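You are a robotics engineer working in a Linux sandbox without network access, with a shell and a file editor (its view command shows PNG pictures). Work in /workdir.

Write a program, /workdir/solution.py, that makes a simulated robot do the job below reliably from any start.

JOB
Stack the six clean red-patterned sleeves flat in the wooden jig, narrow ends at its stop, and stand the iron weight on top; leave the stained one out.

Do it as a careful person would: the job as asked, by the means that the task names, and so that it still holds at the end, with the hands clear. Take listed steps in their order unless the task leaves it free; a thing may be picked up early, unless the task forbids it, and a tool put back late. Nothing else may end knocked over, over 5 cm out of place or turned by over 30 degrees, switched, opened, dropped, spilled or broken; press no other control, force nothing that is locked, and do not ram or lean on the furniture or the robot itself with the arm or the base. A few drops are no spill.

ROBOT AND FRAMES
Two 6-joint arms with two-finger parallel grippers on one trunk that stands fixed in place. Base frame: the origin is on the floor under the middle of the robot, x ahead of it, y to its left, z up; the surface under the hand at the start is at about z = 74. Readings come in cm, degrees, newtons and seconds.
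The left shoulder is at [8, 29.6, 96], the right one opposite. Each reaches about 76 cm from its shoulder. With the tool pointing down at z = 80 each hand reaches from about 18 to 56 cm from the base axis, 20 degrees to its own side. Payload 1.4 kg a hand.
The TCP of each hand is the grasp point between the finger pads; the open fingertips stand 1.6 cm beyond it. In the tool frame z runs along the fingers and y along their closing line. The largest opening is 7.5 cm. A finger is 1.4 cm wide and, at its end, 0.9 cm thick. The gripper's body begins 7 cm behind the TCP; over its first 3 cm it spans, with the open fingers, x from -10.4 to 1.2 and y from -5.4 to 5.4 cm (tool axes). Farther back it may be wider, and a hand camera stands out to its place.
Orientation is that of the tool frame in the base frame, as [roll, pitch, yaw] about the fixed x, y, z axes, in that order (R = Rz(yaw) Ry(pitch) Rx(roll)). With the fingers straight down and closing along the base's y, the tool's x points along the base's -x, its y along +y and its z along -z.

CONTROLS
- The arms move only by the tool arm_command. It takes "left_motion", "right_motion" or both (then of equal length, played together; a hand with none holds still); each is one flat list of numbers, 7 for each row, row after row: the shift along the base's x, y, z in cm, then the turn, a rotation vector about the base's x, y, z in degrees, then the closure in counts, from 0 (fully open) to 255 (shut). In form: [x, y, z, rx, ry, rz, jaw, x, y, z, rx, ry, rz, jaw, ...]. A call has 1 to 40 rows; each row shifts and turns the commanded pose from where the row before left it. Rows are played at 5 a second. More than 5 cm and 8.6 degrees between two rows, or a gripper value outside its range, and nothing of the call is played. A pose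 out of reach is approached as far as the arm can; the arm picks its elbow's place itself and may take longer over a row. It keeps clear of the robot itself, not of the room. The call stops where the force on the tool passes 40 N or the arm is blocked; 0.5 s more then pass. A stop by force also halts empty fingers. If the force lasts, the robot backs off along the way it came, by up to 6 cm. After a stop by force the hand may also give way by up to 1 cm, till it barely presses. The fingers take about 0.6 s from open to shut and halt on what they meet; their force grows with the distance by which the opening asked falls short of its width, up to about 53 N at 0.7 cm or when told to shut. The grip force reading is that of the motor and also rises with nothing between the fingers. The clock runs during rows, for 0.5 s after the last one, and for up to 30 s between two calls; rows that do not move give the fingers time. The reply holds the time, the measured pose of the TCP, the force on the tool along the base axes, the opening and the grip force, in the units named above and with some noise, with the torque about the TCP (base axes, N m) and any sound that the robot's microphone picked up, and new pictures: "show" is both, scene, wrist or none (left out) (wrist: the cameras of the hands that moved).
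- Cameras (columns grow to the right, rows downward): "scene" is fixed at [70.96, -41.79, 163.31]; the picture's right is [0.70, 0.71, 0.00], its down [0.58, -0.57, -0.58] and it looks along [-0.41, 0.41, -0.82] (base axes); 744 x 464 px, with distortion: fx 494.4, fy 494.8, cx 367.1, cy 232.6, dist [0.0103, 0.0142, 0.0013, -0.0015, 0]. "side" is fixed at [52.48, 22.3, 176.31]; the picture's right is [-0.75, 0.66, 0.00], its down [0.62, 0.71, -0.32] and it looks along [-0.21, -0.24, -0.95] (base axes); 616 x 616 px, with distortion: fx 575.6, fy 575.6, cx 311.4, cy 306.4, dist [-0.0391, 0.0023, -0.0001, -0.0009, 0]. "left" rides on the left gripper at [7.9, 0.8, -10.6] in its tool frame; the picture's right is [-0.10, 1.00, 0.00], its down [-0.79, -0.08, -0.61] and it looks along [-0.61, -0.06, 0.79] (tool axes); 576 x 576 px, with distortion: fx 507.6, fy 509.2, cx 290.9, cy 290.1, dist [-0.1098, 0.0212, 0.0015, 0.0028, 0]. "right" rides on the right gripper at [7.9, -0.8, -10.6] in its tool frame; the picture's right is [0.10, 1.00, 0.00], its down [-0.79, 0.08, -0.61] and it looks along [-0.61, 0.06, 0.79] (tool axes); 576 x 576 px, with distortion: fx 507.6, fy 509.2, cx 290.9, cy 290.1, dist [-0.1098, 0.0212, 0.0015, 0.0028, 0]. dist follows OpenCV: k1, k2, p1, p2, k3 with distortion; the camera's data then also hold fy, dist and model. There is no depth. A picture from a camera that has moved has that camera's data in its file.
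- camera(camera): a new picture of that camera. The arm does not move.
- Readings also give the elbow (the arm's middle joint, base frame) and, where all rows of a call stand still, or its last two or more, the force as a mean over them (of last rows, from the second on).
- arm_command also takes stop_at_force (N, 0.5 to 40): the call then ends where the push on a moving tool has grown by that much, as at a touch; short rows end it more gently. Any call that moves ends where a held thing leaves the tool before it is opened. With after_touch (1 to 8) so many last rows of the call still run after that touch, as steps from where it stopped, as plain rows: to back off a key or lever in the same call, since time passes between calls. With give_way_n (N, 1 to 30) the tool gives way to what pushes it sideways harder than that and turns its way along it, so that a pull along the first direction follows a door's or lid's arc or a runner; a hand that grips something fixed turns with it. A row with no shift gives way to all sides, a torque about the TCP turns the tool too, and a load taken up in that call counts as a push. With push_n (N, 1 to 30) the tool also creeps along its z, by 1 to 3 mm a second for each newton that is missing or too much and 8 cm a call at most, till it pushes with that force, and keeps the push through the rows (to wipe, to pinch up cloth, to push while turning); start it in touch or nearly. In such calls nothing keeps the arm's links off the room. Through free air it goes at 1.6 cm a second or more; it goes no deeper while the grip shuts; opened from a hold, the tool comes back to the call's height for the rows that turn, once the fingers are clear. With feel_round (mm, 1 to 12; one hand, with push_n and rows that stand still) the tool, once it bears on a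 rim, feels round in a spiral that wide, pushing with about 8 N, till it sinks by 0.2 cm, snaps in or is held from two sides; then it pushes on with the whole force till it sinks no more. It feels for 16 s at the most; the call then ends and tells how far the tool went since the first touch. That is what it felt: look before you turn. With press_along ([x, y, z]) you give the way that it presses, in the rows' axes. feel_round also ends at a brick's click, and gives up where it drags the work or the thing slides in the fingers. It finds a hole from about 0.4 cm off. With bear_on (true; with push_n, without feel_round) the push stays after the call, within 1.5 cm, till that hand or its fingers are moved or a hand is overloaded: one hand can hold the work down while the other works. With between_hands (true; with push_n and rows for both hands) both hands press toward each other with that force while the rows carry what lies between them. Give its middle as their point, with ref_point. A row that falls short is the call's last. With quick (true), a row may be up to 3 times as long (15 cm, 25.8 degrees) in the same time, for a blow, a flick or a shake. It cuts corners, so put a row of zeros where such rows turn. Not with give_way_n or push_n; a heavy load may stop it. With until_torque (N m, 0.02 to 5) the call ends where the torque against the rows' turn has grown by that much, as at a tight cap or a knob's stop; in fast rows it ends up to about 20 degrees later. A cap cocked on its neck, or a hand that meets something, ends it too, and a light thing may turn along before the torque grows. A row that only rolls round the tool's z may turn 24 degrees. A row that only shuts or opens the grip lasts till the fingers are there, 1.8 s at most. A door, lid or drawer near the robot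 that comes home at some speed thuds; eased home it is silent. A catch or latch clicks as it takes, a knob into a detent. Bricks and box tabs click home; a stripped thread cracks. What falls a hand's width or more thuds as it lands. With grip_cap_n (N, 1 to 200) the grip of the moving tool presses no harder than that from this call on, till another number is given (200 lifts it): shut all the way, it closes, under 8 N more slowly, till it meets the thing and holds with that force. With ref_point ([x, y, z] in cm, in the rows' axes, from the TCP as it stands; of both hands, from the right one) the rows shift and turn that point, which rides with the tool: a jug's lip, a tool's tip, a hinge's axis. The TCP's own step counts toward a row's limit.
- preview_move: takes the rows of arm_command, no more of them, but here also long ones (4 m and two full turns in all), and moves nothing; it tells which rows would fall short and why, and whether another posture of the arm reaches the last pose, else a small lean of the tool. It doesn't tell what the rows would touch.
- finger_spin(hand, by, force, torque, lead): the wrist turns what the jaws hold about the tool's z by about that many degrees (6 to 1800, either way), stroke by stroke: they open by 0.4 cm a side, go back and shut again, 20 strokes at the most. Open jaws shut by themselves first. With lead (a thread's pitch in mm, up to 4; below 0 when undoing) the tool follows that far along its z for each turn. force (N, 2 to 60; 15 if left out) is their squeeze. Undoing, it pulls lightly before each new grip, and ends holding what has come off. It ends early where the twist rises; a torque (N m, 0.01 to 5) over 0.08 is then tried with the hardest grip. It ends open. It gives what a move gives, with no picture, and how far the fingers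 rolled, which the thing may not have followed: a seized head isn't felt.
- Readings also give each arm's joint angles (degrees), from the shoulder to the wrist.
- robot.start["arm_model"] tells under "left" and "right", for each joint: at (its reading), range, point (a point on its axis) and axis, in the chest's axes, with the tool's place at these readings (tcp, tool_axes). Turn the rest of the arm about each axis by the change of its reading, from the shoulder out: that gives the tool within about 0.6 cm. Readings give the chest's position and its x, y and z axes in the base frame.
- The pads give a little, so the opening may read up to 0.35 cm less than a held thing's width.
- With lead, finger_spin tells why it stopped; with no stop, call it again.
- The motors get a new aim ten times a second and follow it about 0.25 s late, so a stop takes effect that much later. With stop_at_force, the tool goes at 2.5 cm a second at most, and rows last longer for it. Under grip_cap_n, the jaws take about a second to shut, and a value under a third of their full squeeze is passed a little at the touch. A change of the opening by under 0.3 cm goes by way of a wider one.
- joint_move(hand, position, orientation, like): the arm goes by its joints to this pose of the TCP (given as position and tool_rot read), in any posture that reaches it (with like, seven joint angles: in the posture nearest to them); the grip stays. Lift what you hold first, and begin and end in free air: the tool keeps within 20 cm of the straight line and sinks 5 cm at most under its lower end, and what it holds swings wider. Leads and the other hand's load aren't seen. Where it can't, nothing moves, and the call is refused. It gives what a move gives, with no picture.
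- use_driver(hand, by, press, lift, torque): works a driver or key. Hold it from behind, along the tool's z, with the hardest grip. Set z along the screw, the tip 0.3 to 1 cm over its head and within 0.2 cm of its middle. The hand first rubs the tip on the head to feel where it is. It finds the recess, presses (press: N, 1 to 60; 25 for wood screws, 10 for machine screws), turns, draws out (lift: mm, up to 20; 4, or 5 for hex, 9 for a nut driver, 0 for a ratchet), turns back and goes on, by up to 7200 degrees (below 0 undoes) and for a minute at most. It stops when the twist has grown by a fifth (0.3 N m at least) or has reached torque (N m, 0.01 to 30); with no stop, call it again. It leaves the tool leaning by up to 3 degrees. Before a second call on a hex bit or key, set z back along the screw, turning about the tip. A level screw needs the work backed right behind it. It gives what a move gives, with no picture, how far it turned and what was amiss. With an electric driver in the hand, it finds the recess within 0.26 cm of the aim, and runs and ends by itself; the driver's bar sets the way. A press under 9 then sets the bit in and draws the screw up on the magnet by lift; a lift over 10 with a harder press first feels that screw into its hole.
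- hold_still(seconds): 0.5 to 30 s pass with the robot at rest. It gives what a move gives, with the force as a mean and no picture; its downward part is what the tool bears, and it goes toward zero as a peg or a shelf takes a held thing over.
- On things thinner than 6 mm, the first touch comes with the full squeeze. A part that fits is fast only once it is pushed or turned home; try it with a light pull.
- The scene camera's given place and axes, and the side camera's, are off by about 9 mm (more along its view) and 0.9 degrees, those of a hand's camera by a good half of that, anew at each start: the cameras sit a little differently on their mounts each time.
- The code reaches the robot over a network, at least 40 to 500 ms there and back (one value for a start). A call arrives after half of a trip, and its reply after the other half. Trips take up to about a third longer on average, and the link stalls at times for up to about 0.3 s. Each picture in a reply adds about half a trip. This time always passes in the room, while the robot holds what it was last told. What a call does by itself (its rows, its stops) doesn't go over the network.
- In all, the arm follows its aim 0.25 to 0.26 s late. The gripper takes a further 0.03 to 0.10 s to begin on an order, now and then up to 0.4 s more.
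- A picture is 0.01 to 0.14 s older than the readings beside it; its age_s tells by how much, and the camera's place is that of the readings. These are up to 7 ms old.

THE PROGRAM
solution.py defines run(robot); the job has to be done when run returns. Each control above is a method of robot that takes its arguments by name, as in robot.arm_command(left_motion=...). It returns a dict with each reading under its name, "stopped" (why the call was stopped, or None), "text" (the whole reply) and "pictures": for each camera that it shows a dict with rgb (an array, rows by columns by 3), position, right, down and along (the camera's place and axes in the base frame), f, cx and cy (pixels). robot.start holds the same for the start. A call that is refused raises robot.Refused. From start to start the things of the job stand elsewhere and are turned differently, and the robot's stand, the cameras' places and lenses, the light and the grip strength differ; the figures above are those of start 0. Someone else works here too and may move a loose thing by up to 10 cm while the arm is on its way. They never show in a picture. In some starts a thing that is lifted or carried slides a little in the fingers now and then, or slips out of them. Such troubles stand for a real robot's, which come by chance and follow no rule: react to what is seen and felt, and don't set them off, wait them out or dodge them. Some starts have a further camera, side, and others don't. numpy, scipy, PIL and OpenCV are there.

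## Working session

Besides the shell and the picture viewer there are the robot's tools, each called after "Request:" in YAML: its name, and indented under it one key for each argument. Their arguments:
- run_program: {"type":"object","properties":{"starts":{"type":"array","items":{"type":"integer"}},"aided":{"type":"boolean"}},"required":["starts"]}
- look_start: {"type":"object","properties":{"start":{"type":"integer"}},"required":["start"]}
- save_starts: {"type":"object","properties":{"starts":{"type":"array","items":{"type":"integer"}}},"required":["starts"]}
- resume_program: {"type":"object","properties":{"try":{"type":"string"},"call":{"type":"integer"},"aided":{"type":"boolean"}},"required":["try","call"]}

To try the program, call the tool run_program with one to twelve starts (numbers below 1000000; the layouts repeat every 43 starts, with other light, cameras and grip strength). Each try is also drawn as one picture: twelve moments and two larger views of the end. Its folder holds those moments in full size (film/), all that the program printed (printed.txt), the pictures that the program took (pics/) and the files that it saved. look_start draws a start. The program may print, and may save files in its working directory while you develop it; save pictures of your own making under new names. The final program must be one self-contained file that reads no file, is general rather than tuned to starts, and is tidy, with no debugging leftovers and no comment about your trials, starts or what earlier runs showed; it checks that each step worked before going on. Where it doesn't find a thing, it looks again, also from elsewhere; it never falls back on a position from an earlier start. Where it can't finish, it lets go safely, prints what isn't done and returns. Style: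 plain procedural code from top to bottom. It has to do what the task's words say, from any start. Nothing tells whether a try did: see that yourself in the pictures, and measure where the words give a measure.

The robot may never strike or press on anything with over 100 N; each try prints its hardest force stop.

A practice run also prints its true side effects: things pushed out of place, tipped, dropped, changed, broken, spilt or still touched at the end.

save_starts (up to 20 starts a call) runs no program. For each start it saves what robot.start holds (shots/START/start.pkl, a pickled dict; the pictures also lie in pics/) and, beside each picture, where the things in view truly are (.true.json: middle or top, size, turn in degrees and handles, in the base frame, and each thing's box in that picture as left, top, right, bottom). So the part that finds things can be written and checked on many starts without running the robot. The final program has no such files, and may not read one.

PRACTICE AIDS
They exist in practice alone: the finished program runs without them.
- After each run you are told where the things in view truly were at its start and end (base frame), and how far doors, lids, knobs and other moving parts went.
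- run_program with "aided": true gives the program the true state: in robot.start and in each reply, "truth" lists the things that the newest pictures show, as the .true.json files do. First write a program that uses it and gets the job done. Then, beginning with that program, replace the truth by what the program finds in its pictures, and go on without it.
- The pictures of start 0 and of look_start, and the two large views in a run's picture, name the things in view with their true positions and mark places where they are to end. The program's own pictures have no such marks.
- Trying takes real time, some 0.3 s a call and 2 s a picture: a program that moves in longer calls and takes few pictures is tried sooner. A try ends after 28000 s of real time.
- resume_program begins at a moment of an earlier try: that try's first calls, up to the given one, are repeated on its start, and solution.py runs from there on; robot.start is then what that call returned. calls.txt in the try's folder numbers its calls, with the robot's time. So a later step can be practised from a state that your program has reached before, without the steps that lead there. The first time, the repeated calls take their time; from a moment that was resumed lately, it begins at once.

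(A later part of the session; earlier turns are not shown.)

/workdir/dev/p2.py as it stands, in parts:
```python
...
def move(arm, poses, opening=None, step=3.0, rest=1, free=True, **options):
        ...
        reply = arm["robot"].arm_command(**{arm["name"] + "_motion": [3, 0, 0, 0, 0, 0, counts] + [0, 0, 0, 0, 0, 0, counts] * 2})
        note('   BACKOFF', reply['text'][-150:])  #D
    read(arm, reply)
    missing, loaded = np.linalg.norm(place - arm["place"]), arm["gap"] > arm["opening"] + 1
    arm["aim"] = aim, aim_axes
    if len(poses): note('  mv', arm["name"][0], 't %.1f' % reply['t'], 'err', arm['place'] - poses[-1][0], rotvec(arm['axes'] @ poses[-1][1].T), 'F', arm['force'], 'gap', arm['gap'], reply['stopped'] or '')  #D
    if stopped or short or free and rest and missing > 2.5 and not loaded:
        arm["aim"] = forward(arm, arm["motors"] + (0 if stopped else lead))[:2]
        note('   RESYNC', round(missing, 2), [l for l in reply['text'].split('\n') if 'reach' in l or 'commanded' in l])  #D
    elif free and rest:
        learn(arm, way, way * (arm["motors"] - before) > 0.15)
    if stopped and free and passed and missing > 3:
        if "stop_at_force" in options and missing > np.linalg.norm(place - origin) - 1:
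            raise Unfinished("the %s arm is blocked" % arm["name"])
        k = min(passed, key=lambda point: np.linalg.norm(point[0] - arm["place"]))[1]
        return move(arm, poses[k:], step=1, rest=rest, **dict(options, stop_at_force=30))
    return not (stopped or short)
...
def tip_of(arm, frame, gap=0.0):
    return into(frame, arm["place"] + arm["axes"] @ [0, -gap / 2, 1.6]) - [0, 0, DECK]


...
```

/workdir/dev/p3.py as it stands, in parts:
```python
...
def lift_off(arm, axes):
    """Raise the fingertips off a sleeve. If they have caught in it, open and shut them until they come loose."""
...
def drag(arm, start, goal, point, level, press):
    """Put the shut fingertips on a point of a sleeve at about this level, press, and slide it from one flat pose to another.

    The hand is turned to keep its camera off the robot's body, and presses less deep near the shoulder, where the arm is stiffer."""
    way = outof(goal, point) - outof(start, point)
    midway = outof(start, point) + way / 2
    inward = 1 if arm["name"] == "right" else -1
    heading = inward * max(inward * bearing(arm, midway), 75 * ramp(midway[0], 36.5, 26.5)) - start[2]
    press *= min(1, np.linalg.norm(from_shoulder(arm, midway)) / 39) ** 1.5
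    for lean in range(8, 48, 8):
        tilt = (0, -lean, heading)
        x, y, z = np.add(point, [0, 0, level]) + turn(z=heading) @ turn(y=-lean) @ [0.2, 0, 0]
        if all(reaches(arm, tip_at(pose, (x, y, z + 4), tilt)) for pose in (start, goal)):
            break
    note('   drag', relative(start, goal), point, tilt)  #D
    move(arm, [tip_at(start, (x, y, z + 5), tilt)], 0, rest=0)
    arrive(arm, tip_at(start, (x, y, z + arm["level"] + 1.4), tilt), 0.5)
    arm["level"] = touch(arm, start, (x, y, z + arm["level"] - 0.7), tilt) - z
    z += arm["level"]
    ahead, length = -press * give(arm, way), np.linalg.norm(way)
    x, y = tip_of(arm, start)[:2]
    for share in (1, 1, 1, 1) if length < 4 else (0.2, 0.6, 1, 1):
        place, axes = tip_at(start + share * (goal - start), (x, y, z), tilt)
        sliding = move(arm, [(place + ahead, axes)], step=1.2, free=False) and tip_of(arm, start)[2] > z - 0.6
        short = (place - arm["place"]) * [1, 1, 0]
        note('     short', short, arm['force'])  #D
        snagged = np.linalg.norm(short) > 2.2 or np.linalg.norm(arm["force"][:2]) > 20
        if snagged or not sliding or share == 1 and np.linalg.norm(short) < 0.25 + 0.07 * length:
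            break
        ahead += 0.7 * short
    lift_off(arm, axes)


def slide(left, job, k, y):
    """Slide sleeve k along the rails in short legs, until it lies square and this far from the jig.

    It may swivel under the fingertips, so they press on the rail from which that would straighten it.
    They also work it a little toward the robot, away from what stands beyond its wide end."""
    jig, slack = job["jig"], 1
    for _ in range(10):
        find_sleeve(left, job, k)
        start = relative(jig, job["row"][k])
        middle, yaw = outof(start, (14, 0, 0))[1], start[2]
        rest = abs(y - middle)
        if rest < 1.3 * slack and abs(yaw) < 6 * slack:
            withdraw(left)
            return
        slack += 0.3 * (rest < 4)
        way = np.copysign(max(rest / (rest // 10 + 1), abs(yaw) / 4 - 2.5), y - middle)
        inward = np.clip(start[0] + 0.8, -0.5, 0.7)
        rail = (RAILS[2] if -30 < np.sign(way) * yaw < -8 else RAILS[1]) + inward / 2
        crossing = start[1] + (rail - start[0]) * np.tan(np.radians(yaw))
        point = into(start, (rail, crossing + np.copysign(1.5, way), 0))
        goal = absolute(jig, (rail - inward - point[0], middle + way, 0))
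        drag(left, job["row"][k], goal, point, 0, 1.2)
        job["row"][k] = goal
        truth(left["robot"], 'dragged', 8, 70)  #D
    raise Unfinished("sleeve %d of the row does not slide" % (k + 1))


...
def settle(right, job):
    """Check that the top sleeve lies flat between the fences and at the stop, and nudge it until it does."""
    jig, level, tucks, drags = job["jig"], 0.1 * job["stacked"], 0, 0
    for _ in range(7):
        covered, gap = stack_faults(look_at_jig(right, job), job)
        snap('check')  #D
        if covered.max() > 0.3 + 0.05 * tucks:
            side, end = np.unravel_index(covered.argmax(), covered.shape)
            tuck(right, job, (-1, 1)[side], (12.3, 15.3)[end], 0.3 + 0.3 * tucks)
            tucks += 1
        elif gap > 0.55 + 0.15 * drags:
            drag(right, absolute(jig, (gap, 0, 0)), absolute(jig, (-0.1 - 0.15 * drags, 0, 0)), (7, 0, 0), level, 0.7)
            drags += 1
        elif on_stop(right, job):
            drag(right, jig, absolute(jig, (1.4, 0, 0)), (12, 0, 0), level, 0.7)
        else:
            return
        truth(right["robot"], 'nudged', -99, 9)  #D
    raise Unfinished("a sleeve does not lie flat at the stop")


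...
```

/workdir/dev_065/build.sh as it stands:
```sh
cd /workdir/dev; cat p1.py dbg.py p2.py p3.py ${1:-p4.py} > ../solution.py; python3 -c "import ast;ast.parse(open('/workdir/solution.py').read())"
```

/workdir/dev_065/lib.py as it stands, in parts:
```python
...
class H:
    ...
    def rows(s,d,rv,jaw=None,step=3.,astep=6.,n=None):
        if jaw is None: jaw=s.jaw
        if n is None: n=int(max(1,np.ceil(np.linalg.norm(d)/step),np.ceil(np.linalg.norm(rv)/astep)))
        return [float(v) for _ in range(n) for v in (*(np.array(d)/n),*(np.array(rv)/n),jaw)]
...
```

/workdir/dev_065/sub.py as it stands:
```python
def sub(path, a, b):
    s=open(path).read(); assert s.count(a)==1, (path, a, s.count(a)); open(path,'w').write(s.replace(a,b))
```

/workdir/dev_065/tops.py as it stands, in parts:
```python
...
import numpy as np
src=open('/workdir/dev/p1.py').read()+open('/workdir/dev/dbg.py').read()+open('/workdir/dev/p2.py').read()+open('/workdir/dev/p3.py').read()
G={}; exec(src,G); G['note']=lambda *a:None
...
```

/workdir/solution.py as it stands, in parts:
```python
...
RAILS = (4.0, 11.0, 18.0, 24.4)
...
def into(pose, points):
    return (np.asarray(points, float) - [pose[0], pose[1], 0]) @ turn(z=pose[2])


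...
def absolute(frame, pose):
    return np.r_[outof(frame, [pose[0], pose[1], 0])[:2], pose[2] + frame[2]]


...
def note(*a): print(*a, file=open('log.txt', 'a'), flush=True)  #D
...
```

View /workdir/dev/a.png

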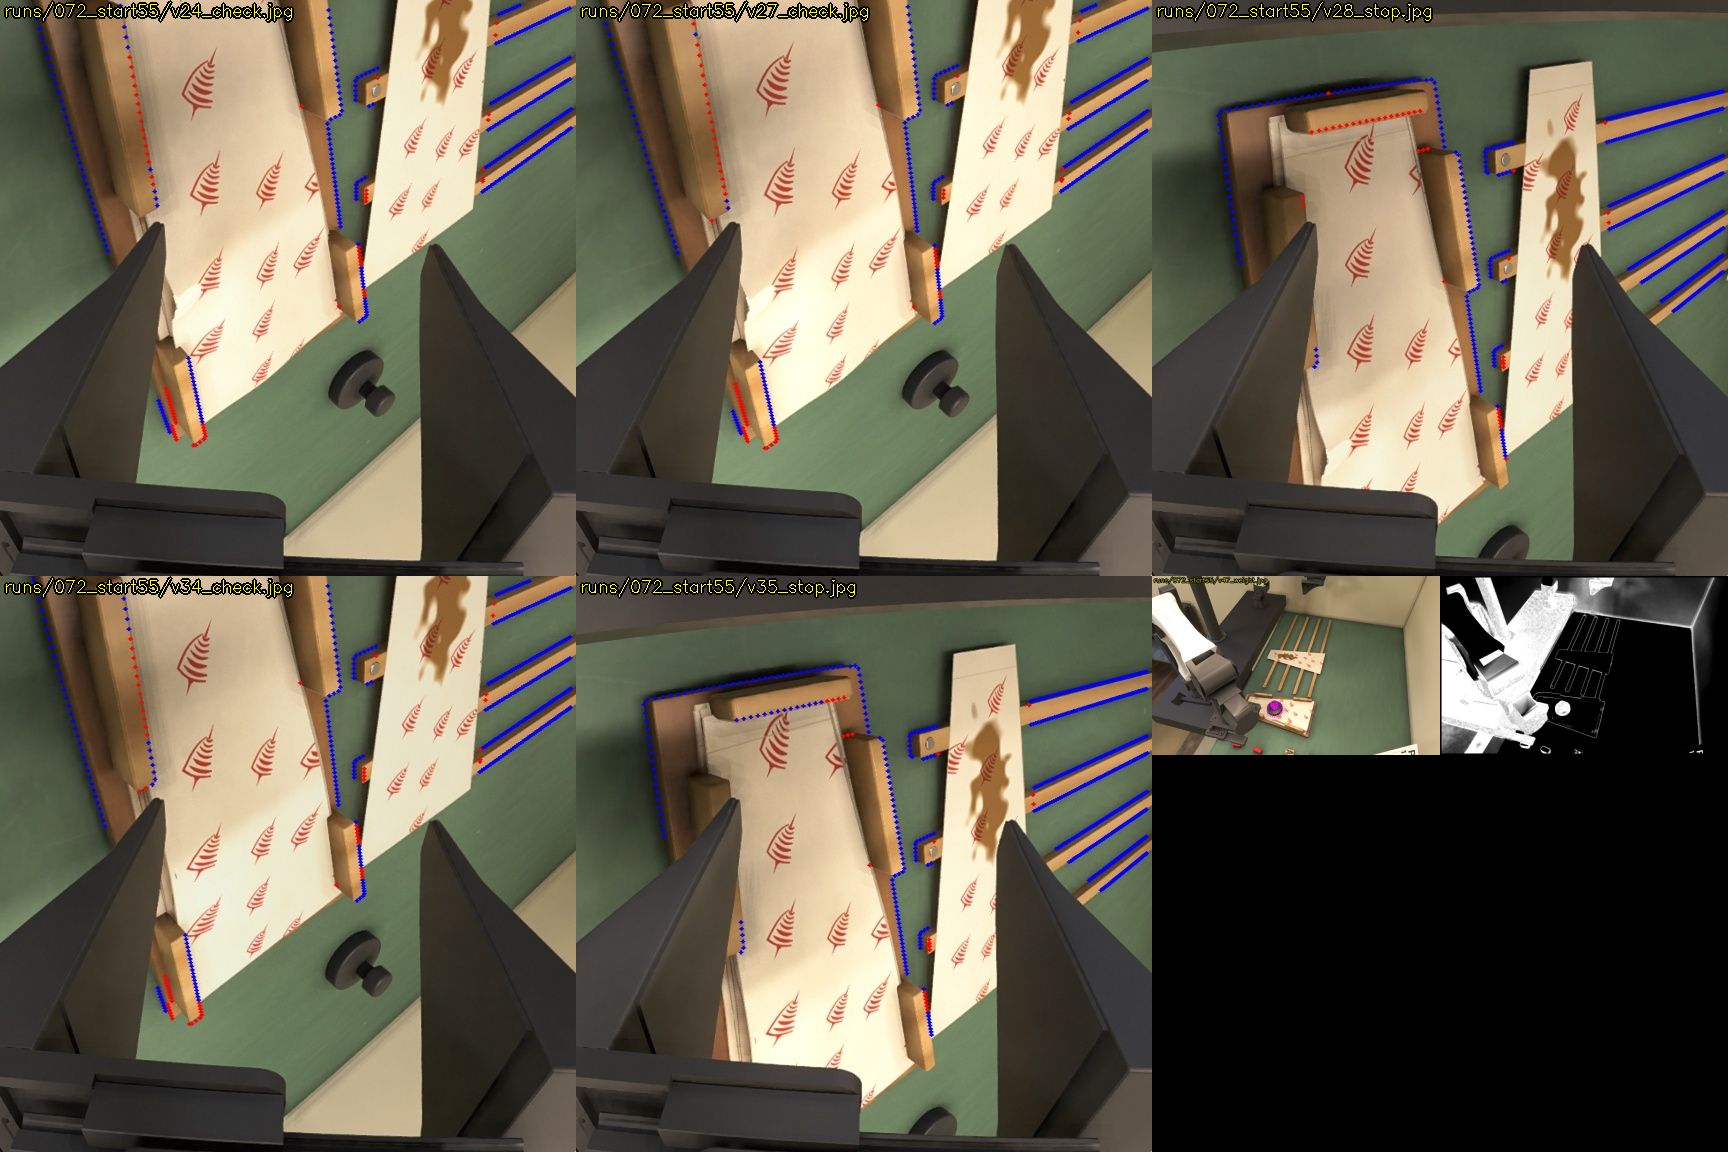

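```bash
cd /workdir; for s in 63 87; do grep -v dump runs/072_start$s/log.txt | awk '/SLEEVE 1/{exit} {print}' | grep -v " seen" | cut -c1-230 | sed -n '1,42p'; echo; done
```

```text
  mv l t 1.4 err [-0.02  0.02  0.05] [0.5 0.  1.1] F [ 5.5 -1.   2. ] gap 7.49 
  mv r t 5.0 err [-0.06 -0.19 -0.14] [-0.22 -0.05 -0.  ] F [ 2.5 -3.7  0. ] gap 7.51 
   cam [-0.5 -3.   4. ] [ 0.16 -1.7  -0.68 -0.91  0.21  1.37] 179 0.95
  mv r t 7.3 err [ 0.11 -0.28 -0.37] [-0.17  0.05  0.2 ] F [-2.5  3.7  3.1] gap 2.04 
   cam [0. 0. 0.] [ 0.4   0.4   0.33 -0.56 -0.26 -0.46] 106 0.92
  mv l t 9.0 err [ 0.3  -0.13 -0.21] [-0.1  0.4  0.9] F [-5.3 -1.2 -3.2] gap 7.49 
SLEEVE 0
  mv r t 11.2 err [-0.5   0.45  0.1 ] [ 0.58  0.1  -0.15] F [-0.7 -2.2 -4.4] gap 7.53 
   cam [0. 0. 0.] [ 0.04 -0.39 -0.53 -3.8   1.59 -0.31] 89 0.69
   cam [-1.5 -1.5  0. ] [ 0.06 -1.02 -0.61 -1.89  1.3   1.21] 124 0.98
   sleeve 0 [-0.24 16.57 -1.01] [-0.01 -0.01  0.03 -0.03  0.06  0.02] 143 [0.98 0.99] blot 0.0
  mv r t 14.2 err [ 0.76 -0.27  0.31] [-0.29 -0.6  -0.35] F [-3.8 -3.5  2.3] gap 3.37 
  mv r t 15.8 err [-0.18 -0.25  0.47] [0.23 0.39 0.27] F [-0.9 -4.6 13. ] gap 3.37 
   touch [-0.19 -0.24 -0.93] -1.4
  mv r t 16.9 err [-0.46 -0.32 -0.31] [-0.71  1.   -0.14] F [ 3.3  1.5 -4.3] gap 3.37 
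   slid [-0.5  -1.55  0.14]
  mv r t 18.3 err [0.11 0.11 0.17] [ 0.39 -0.43 -0.04] F [-3.  -3.7  3.5] gap 3.37 
   slid [ 0.13 -0.27  0.47]
  mv r t 19.6 err [-0.26  0.04  0.03] [-0.19  0.01  0.11] F [-4.  -3.8  3.2] gap 3.37 
   slid [-0.26  0.43  0.23]
  mv r t 21.0 err [ 0.1  -0.05  0.02] [ 0.08  0.2  -0.07] F [-3.7 -3.3  3.2] gap 3.37 
   slid [0.1  1.46 0.19]
  mv r t 23.2 err [-0.43 -0.16 -0.34] [-0.96  0.89  0.49] F [0.3 1.8 3.8] gap 3.37 
   shut 15.57 [15.2  -2.13  1.26] 0.17
  mv r t 26.0 err [-0.44  2.81 -6.99] [-0.05  0.46  0.61] F [-0.1 -0.4  4.5] gap 0.17 stopped in row 4 (right hand): the force on the tool passed its limit at 40 N (the readings are from after the stop); the commanded pose is now 
   RESYNC 7.55 ['stopped in row 4 (right hand): the force on the tool passed its limit at 40 N (the readings are from after the stop); the commanded pose is now the measured one']
  mv r t 30.7 err [-0.17  0.06 -0.44] [0.63 0.02 0.16] F [-1.2  2.2 -4.7] gap 0.17 
  mv r t 32.1 err [ 0.01 -0.38 -0.57] [-0.23  0.1  -0.67] F [-3.6  2.6  2.6] gap 0.17 
  mv r t 33.4 err [ 0.27 -0.15 -0.76] [-0.76  0.   -0.65] F [-4.4  3.9  1.6] gap 0.14 
  mv r t 36.0 err [-0.25  0.02 -0.32] [ 0.67 -0.31 -0.33] F [ 1.7 -3.  -3.6] gap 0.14 
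  mv r t 37.2 err [-0.11  0.02 -0.44] [ 0.17 -0.24 -0.06] F [ 3.4 -4.1 -4.8] gap 0.14 
  mv r t 41.2 err [ 0.05 -0.02 -0.02] [-0.14 -0.04  0.03] F [ 0.   1.6 -3. ] gap 1.91 
   cam [0. 0. 0.] [ 0.38  0.19 -0.28  0.94 -0.25  0.21] 107 0.98
  mv r t 43.6 err [-0.49  0.01  0.11] [-0.05 -0.58  0.17] F [ 3.6 -4.2 -1.5] gap 7.5 
   cam [0. 0. 0.] [-0.8  -0.7  -0.2   0.41  1.26  1.33] 311 0.91
   faults [0.   0.01 0.   0.01] [0.05 0.05 0.15 0.15 0.15 0.15 0.15 0.25 0.25]
  mv r t 46.0 err [-0.1  -0.04 -0.4 ] [-0.27  1.14  0.15] F [-4.6  1.1  1.1] gap 7.5 
   cam [0. 0. 0.] [-0.05 -0.07  0.38 -0.01 -0.49  0.36] 370 0.93
   on stop 0.0

  mv l t 1.8 err [-0.08 -0.16 -0.02] [0.5  0.31 1.6 ] F [-5.7  0.7 -2.5] gap 7.49 
  mv r t 3.6 err [-0.64  0.4  -0.31] [ 1.21  1.59 -0.52] F [0.8 0.6 1.1] gap 7.49 
  mv r t 8.6 err [-0.3  -0.03 -0.31] [-0.13  1.16  0.1 ] F [-0.8 -0.2  2.2] gap 7.49 
   cam [ 1.5 -0.5  4. ] [ 0.86  0.7  -0.57 -1.91 -1.82  0.97] 168 0.9
  mv r t 11.6 err [ 0.08 -0.1  -0.05] [-0.43 -0.85 -0.27] F [-3.6  2.9  3.1] gap 1.97 
   cam [0. 0. 0.] [ 0.27  0.41 -0.31  0.13  0.27  0.28] 113 0.93
  mv l t 13.9 err [ 0.35 -0.21 -0.23] [-0.2  0.2  1. ] F [-4.5 -1.3 -3.5] gap 7.49 
SLEEVE 0
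  mv r t 16.5 err [0.16 0.45 0.25] [ 0.36 -0.48  0.12] F [-0.7 -0.4 -4.4] gap 7.5 
   cam [0. 0. 0.] [-0.3  -0.32  0.11  0.18  0.13  0.12] 111 0.97
   sleeve 0 [-0.21 16.57 -1.01] [-0.01  0.    0.05 -0.09  0.08  0.01] 129 [0.97 0.99] blot 0.0
  mv r t 19.9 err [ 0.05 -0.41  0.02] [-0.53  0.57 -0.22] F [-5.6 -2.5  1.4] gap 3.37 
  mv r t 21.8 err [-0.65 -0.55  0.82] [ 0.05  1.65 -0.14] F [-3.  -3.8 11.6] gap 3.37 
   touch [-0.72 -0.54 -0.59] -1.4
  mv r t 23.4 err [ 0.32 -0.12  0.13] [-0.03 -0.49  0.23] F [-0.3 -0.2 -3.4] gap 3.37 
   slid [ 0.34 -1.33  0.58]
  mv r t 25.3 err [ 0.11 -0.09  0.14] [ 0.08 -0.32 -0.17] F [-4.6 -2.4  3.5] gap 3.37 
   slid [ 0.12 -0.49  0.44]
  mv r t 27.0 err [-0.05 -0.04 -0.06] [-0.2  -0.03 -0.16] F [-5.  -2.7  2.8] gap 3.37 
   slid [-0.05  0.35  0.14]
  mv r t 28.8 err [-0.06 -0.13 -0.12] [-0.19  0.27  0.22] F [-5.9 -2.8  2. ] gap 3.37 
   slid [-0.07  1.36  0.05]
  mv r t 31.6 err [-0.51 -0.62 -0.57] [-0.87  1.11 -0.2 ] F [ 0.4 -0.1  3.5] gap 3.37 
   shut 15.4 [15.07 -2.64  1.33] 0.13
  mv r t 35.3 err [-0.18  2.5  -6.77] [-0.25  0.48 -0.09] F [-3.8 -0.8  3.3] gap 0.13 stopped in row 4 (right hand): the force on the tool passed its limit at 40 N (the readings are from after the stop); the commanded pose is now 
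   RESYNC 7.22 ['stopped in row 4 (right hand): the force on the tool passed its limit at 40 N (the readings are from after the stop); the commanded pose is now the measured one']
  mv r t 40.4 err [ 0.07 -0.04 -0.68] [ 0.22  0.51 -0.17] F [-0.5  2.2 -3.8] gap 0.13 
  mv r t 42.1 err [ 0.34 -0.22 -1.05] [-0.93  0.84 -1.6 ] F [-5.8  1.   2.1] gap 0.13 
  mv r t 43.7 err [ 0.32 -0.3  -1.09] [-1.26  0.6  -1.1 ] F [-5.3  3.2  1.9] gap 0.13 
  mv r t 46.8 err [-0.48  0.18 -0.91] [0.78 1.13 0.13] F [ 5.1 -4.5 -4. ] gap 0.13 
  mv r t 48.5 err [ 0.14 -0.08 -0.1 ] [ 0.19 -0.32  0.05] F [ 4.4 -3.7 -3.8] gap 0.13 
  mv r t 53.5 err [ 0.42 -0.13  0.29] [-0.32 -0.73 -0.06] F [ 0.2  0.4 -2.4] gap 1.94 
   cam [0. 0. 0.] [ 0.08  0.19 -0.2   0.24 -0.12 -0.04] 128 0.98
  mv r t 56.9 err [-0.63  0.16  0.06] [-0.17  0.19 -0.04] F [ 5.1 -2.5 -2.2] gap 7.47 
   cam [0. 0. 0.] [-0.42 -0.63  0.18  0.53  0.25  0.39] 305 0.92
   faults [0.   0.17 0.05 0.07] [-0.05 -0.05 -0.05 -0.05  0.05 -0.05  0.05  0.05  0.05]
  mv r t 59.8 err [ 0.15  0.02 -0.51] [-0.25  0.47 -0.31] F [-5.9  0.8  2.2] gap 7.47 
   cam [0. 0. 0.] [-0.2   0.02 -0.15 -0.27 -0.67  0.  ] 343 0.98
   on stop 0.001189300470617145
```

```bash
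cd /workdir
python3 - <<'E'
import sys; sys.path.insert(0,'dev')
from sub import sub
sub('dev/p3.py','''    The hand is turned to keep its camera off the robot's body, and presses less deep near the shoulder, where the arm is stiffer."""''','''    The hand is turned to keep its camera off the robot's body, and presses less deep near the shoulder, where the arm is stiffer.
    Returns the share of the way that the fingertips made."""''')
sub('dev/p3.py','''    x, y = tip_of(arm, start)[:2]
    for share in''','''    origin, (x, y, _) = arm["place"], tip_of(arm, start)
    for share in''')
sub('dev/p3.py','''        ahead += 0.7 * short
    lift_off(arm, axes)
''','''        ahead += 0.7 * short
    made = (arm["place"] - origin) @ way / length ** 2
    lift_off(arm, axes)
    return made
''')
sub('dev/p3.py','''    They also work it a little toward the robot, away from what stands beyond its wide end."""
    jig, slack = job["jig"], 1
    for _ in range(10):''','''    They also work it a little toward the robot, away from what stands beyond its wide end. Once stuck, they press elsewhere."""
    jig, slack, stuck = job["jig"], 1, 0
    for _ in range(14):''')
sub('dev/p3.py','''        rail = (RAILS[2] if -30 < np.sign(way) * yaw < -8 else RAILS[1]) + inward / 2
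        crossing = start[1] + (rail - start[0]) * np.tan(np.radians(yaw))
        point = into(start, (rail, crossing + np.copysign(1.5, way), 0))
        goal = absolute(jig, (rail - inward - point[0], middle + way, 0))
        drag(left, job["row"][k], goal, point, 0, 1.2)
        job["row"][k] = goal
''','''        rail = RAILS[2 if stuck % 2 or -30 < np.sign(way) * yaw < -8 else 1] + inward / 2
        crossing = start[1] + (rail - start[0]) * np.tan(np.radians(yaw))
        point = into(start, (rail, crossing + np.sign(way) * (1.5, 2.7, -1.2)[stuck % 3], 0))
        goal = absolute(jig, (rail - inward - point[0], middle + way, 0))
        made = drag(left, job["row"][k], goal, point, 0, 0.9 if stuck else 1.2)
        job["row"][k] = job["row"][k] + min(made, 1) * (goal - job["row"][k])
        stuck += made < 0.4
        note('   made', round(made, 2), 'STUCK' * bool(made < 0.4))  #D
''')
sub('dev/p3.py','''(-0.1 - 0.15 * drags, 0, 0)), (7, 0, 0), level, 0.7)''','''(-0.1 - 0.15 * drags, 0, 0)), (7 + 2 * (drags % 2), 0, 0), level, 0.7)''')
sub('dev/p2.py','''        note('   RESYNC',''','''        if stopped: note('   ROWS', np.array(rows[k:k + 6]), reply[arm["name"] + "_joint angles"], reply["text"][:900])  #D
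        note('   RESYNC',''')
E
sh dev/build.sh; grep -n "make_room\|def slide" -A0 solution.py | head
```

```text
737:def slide(left, job, k, y):
--
889:def make_room(right, job):
--
905:            make_room(right, job)
--
925:            make_room(right, job)
--
927:    make_room(right, job)
```

```bash
cd /workdir && wc -l dev/p*.py solution.py && ls runs | tail -5
```

```text
   324 dev/p1.py
   201 dev/p2.py
   161 dev/p2_033.py
   354 dev/p3.py
   250 dev/p3_033.py
   170 dev/p4.py
   107 dev/p4_033.py
    19 dev/p4_probe.py
    47 dev/p4_snag.py
  1099 solution.py
  2732 total
072_start91
072_start95
072_start99
073_start86
074_start86
```

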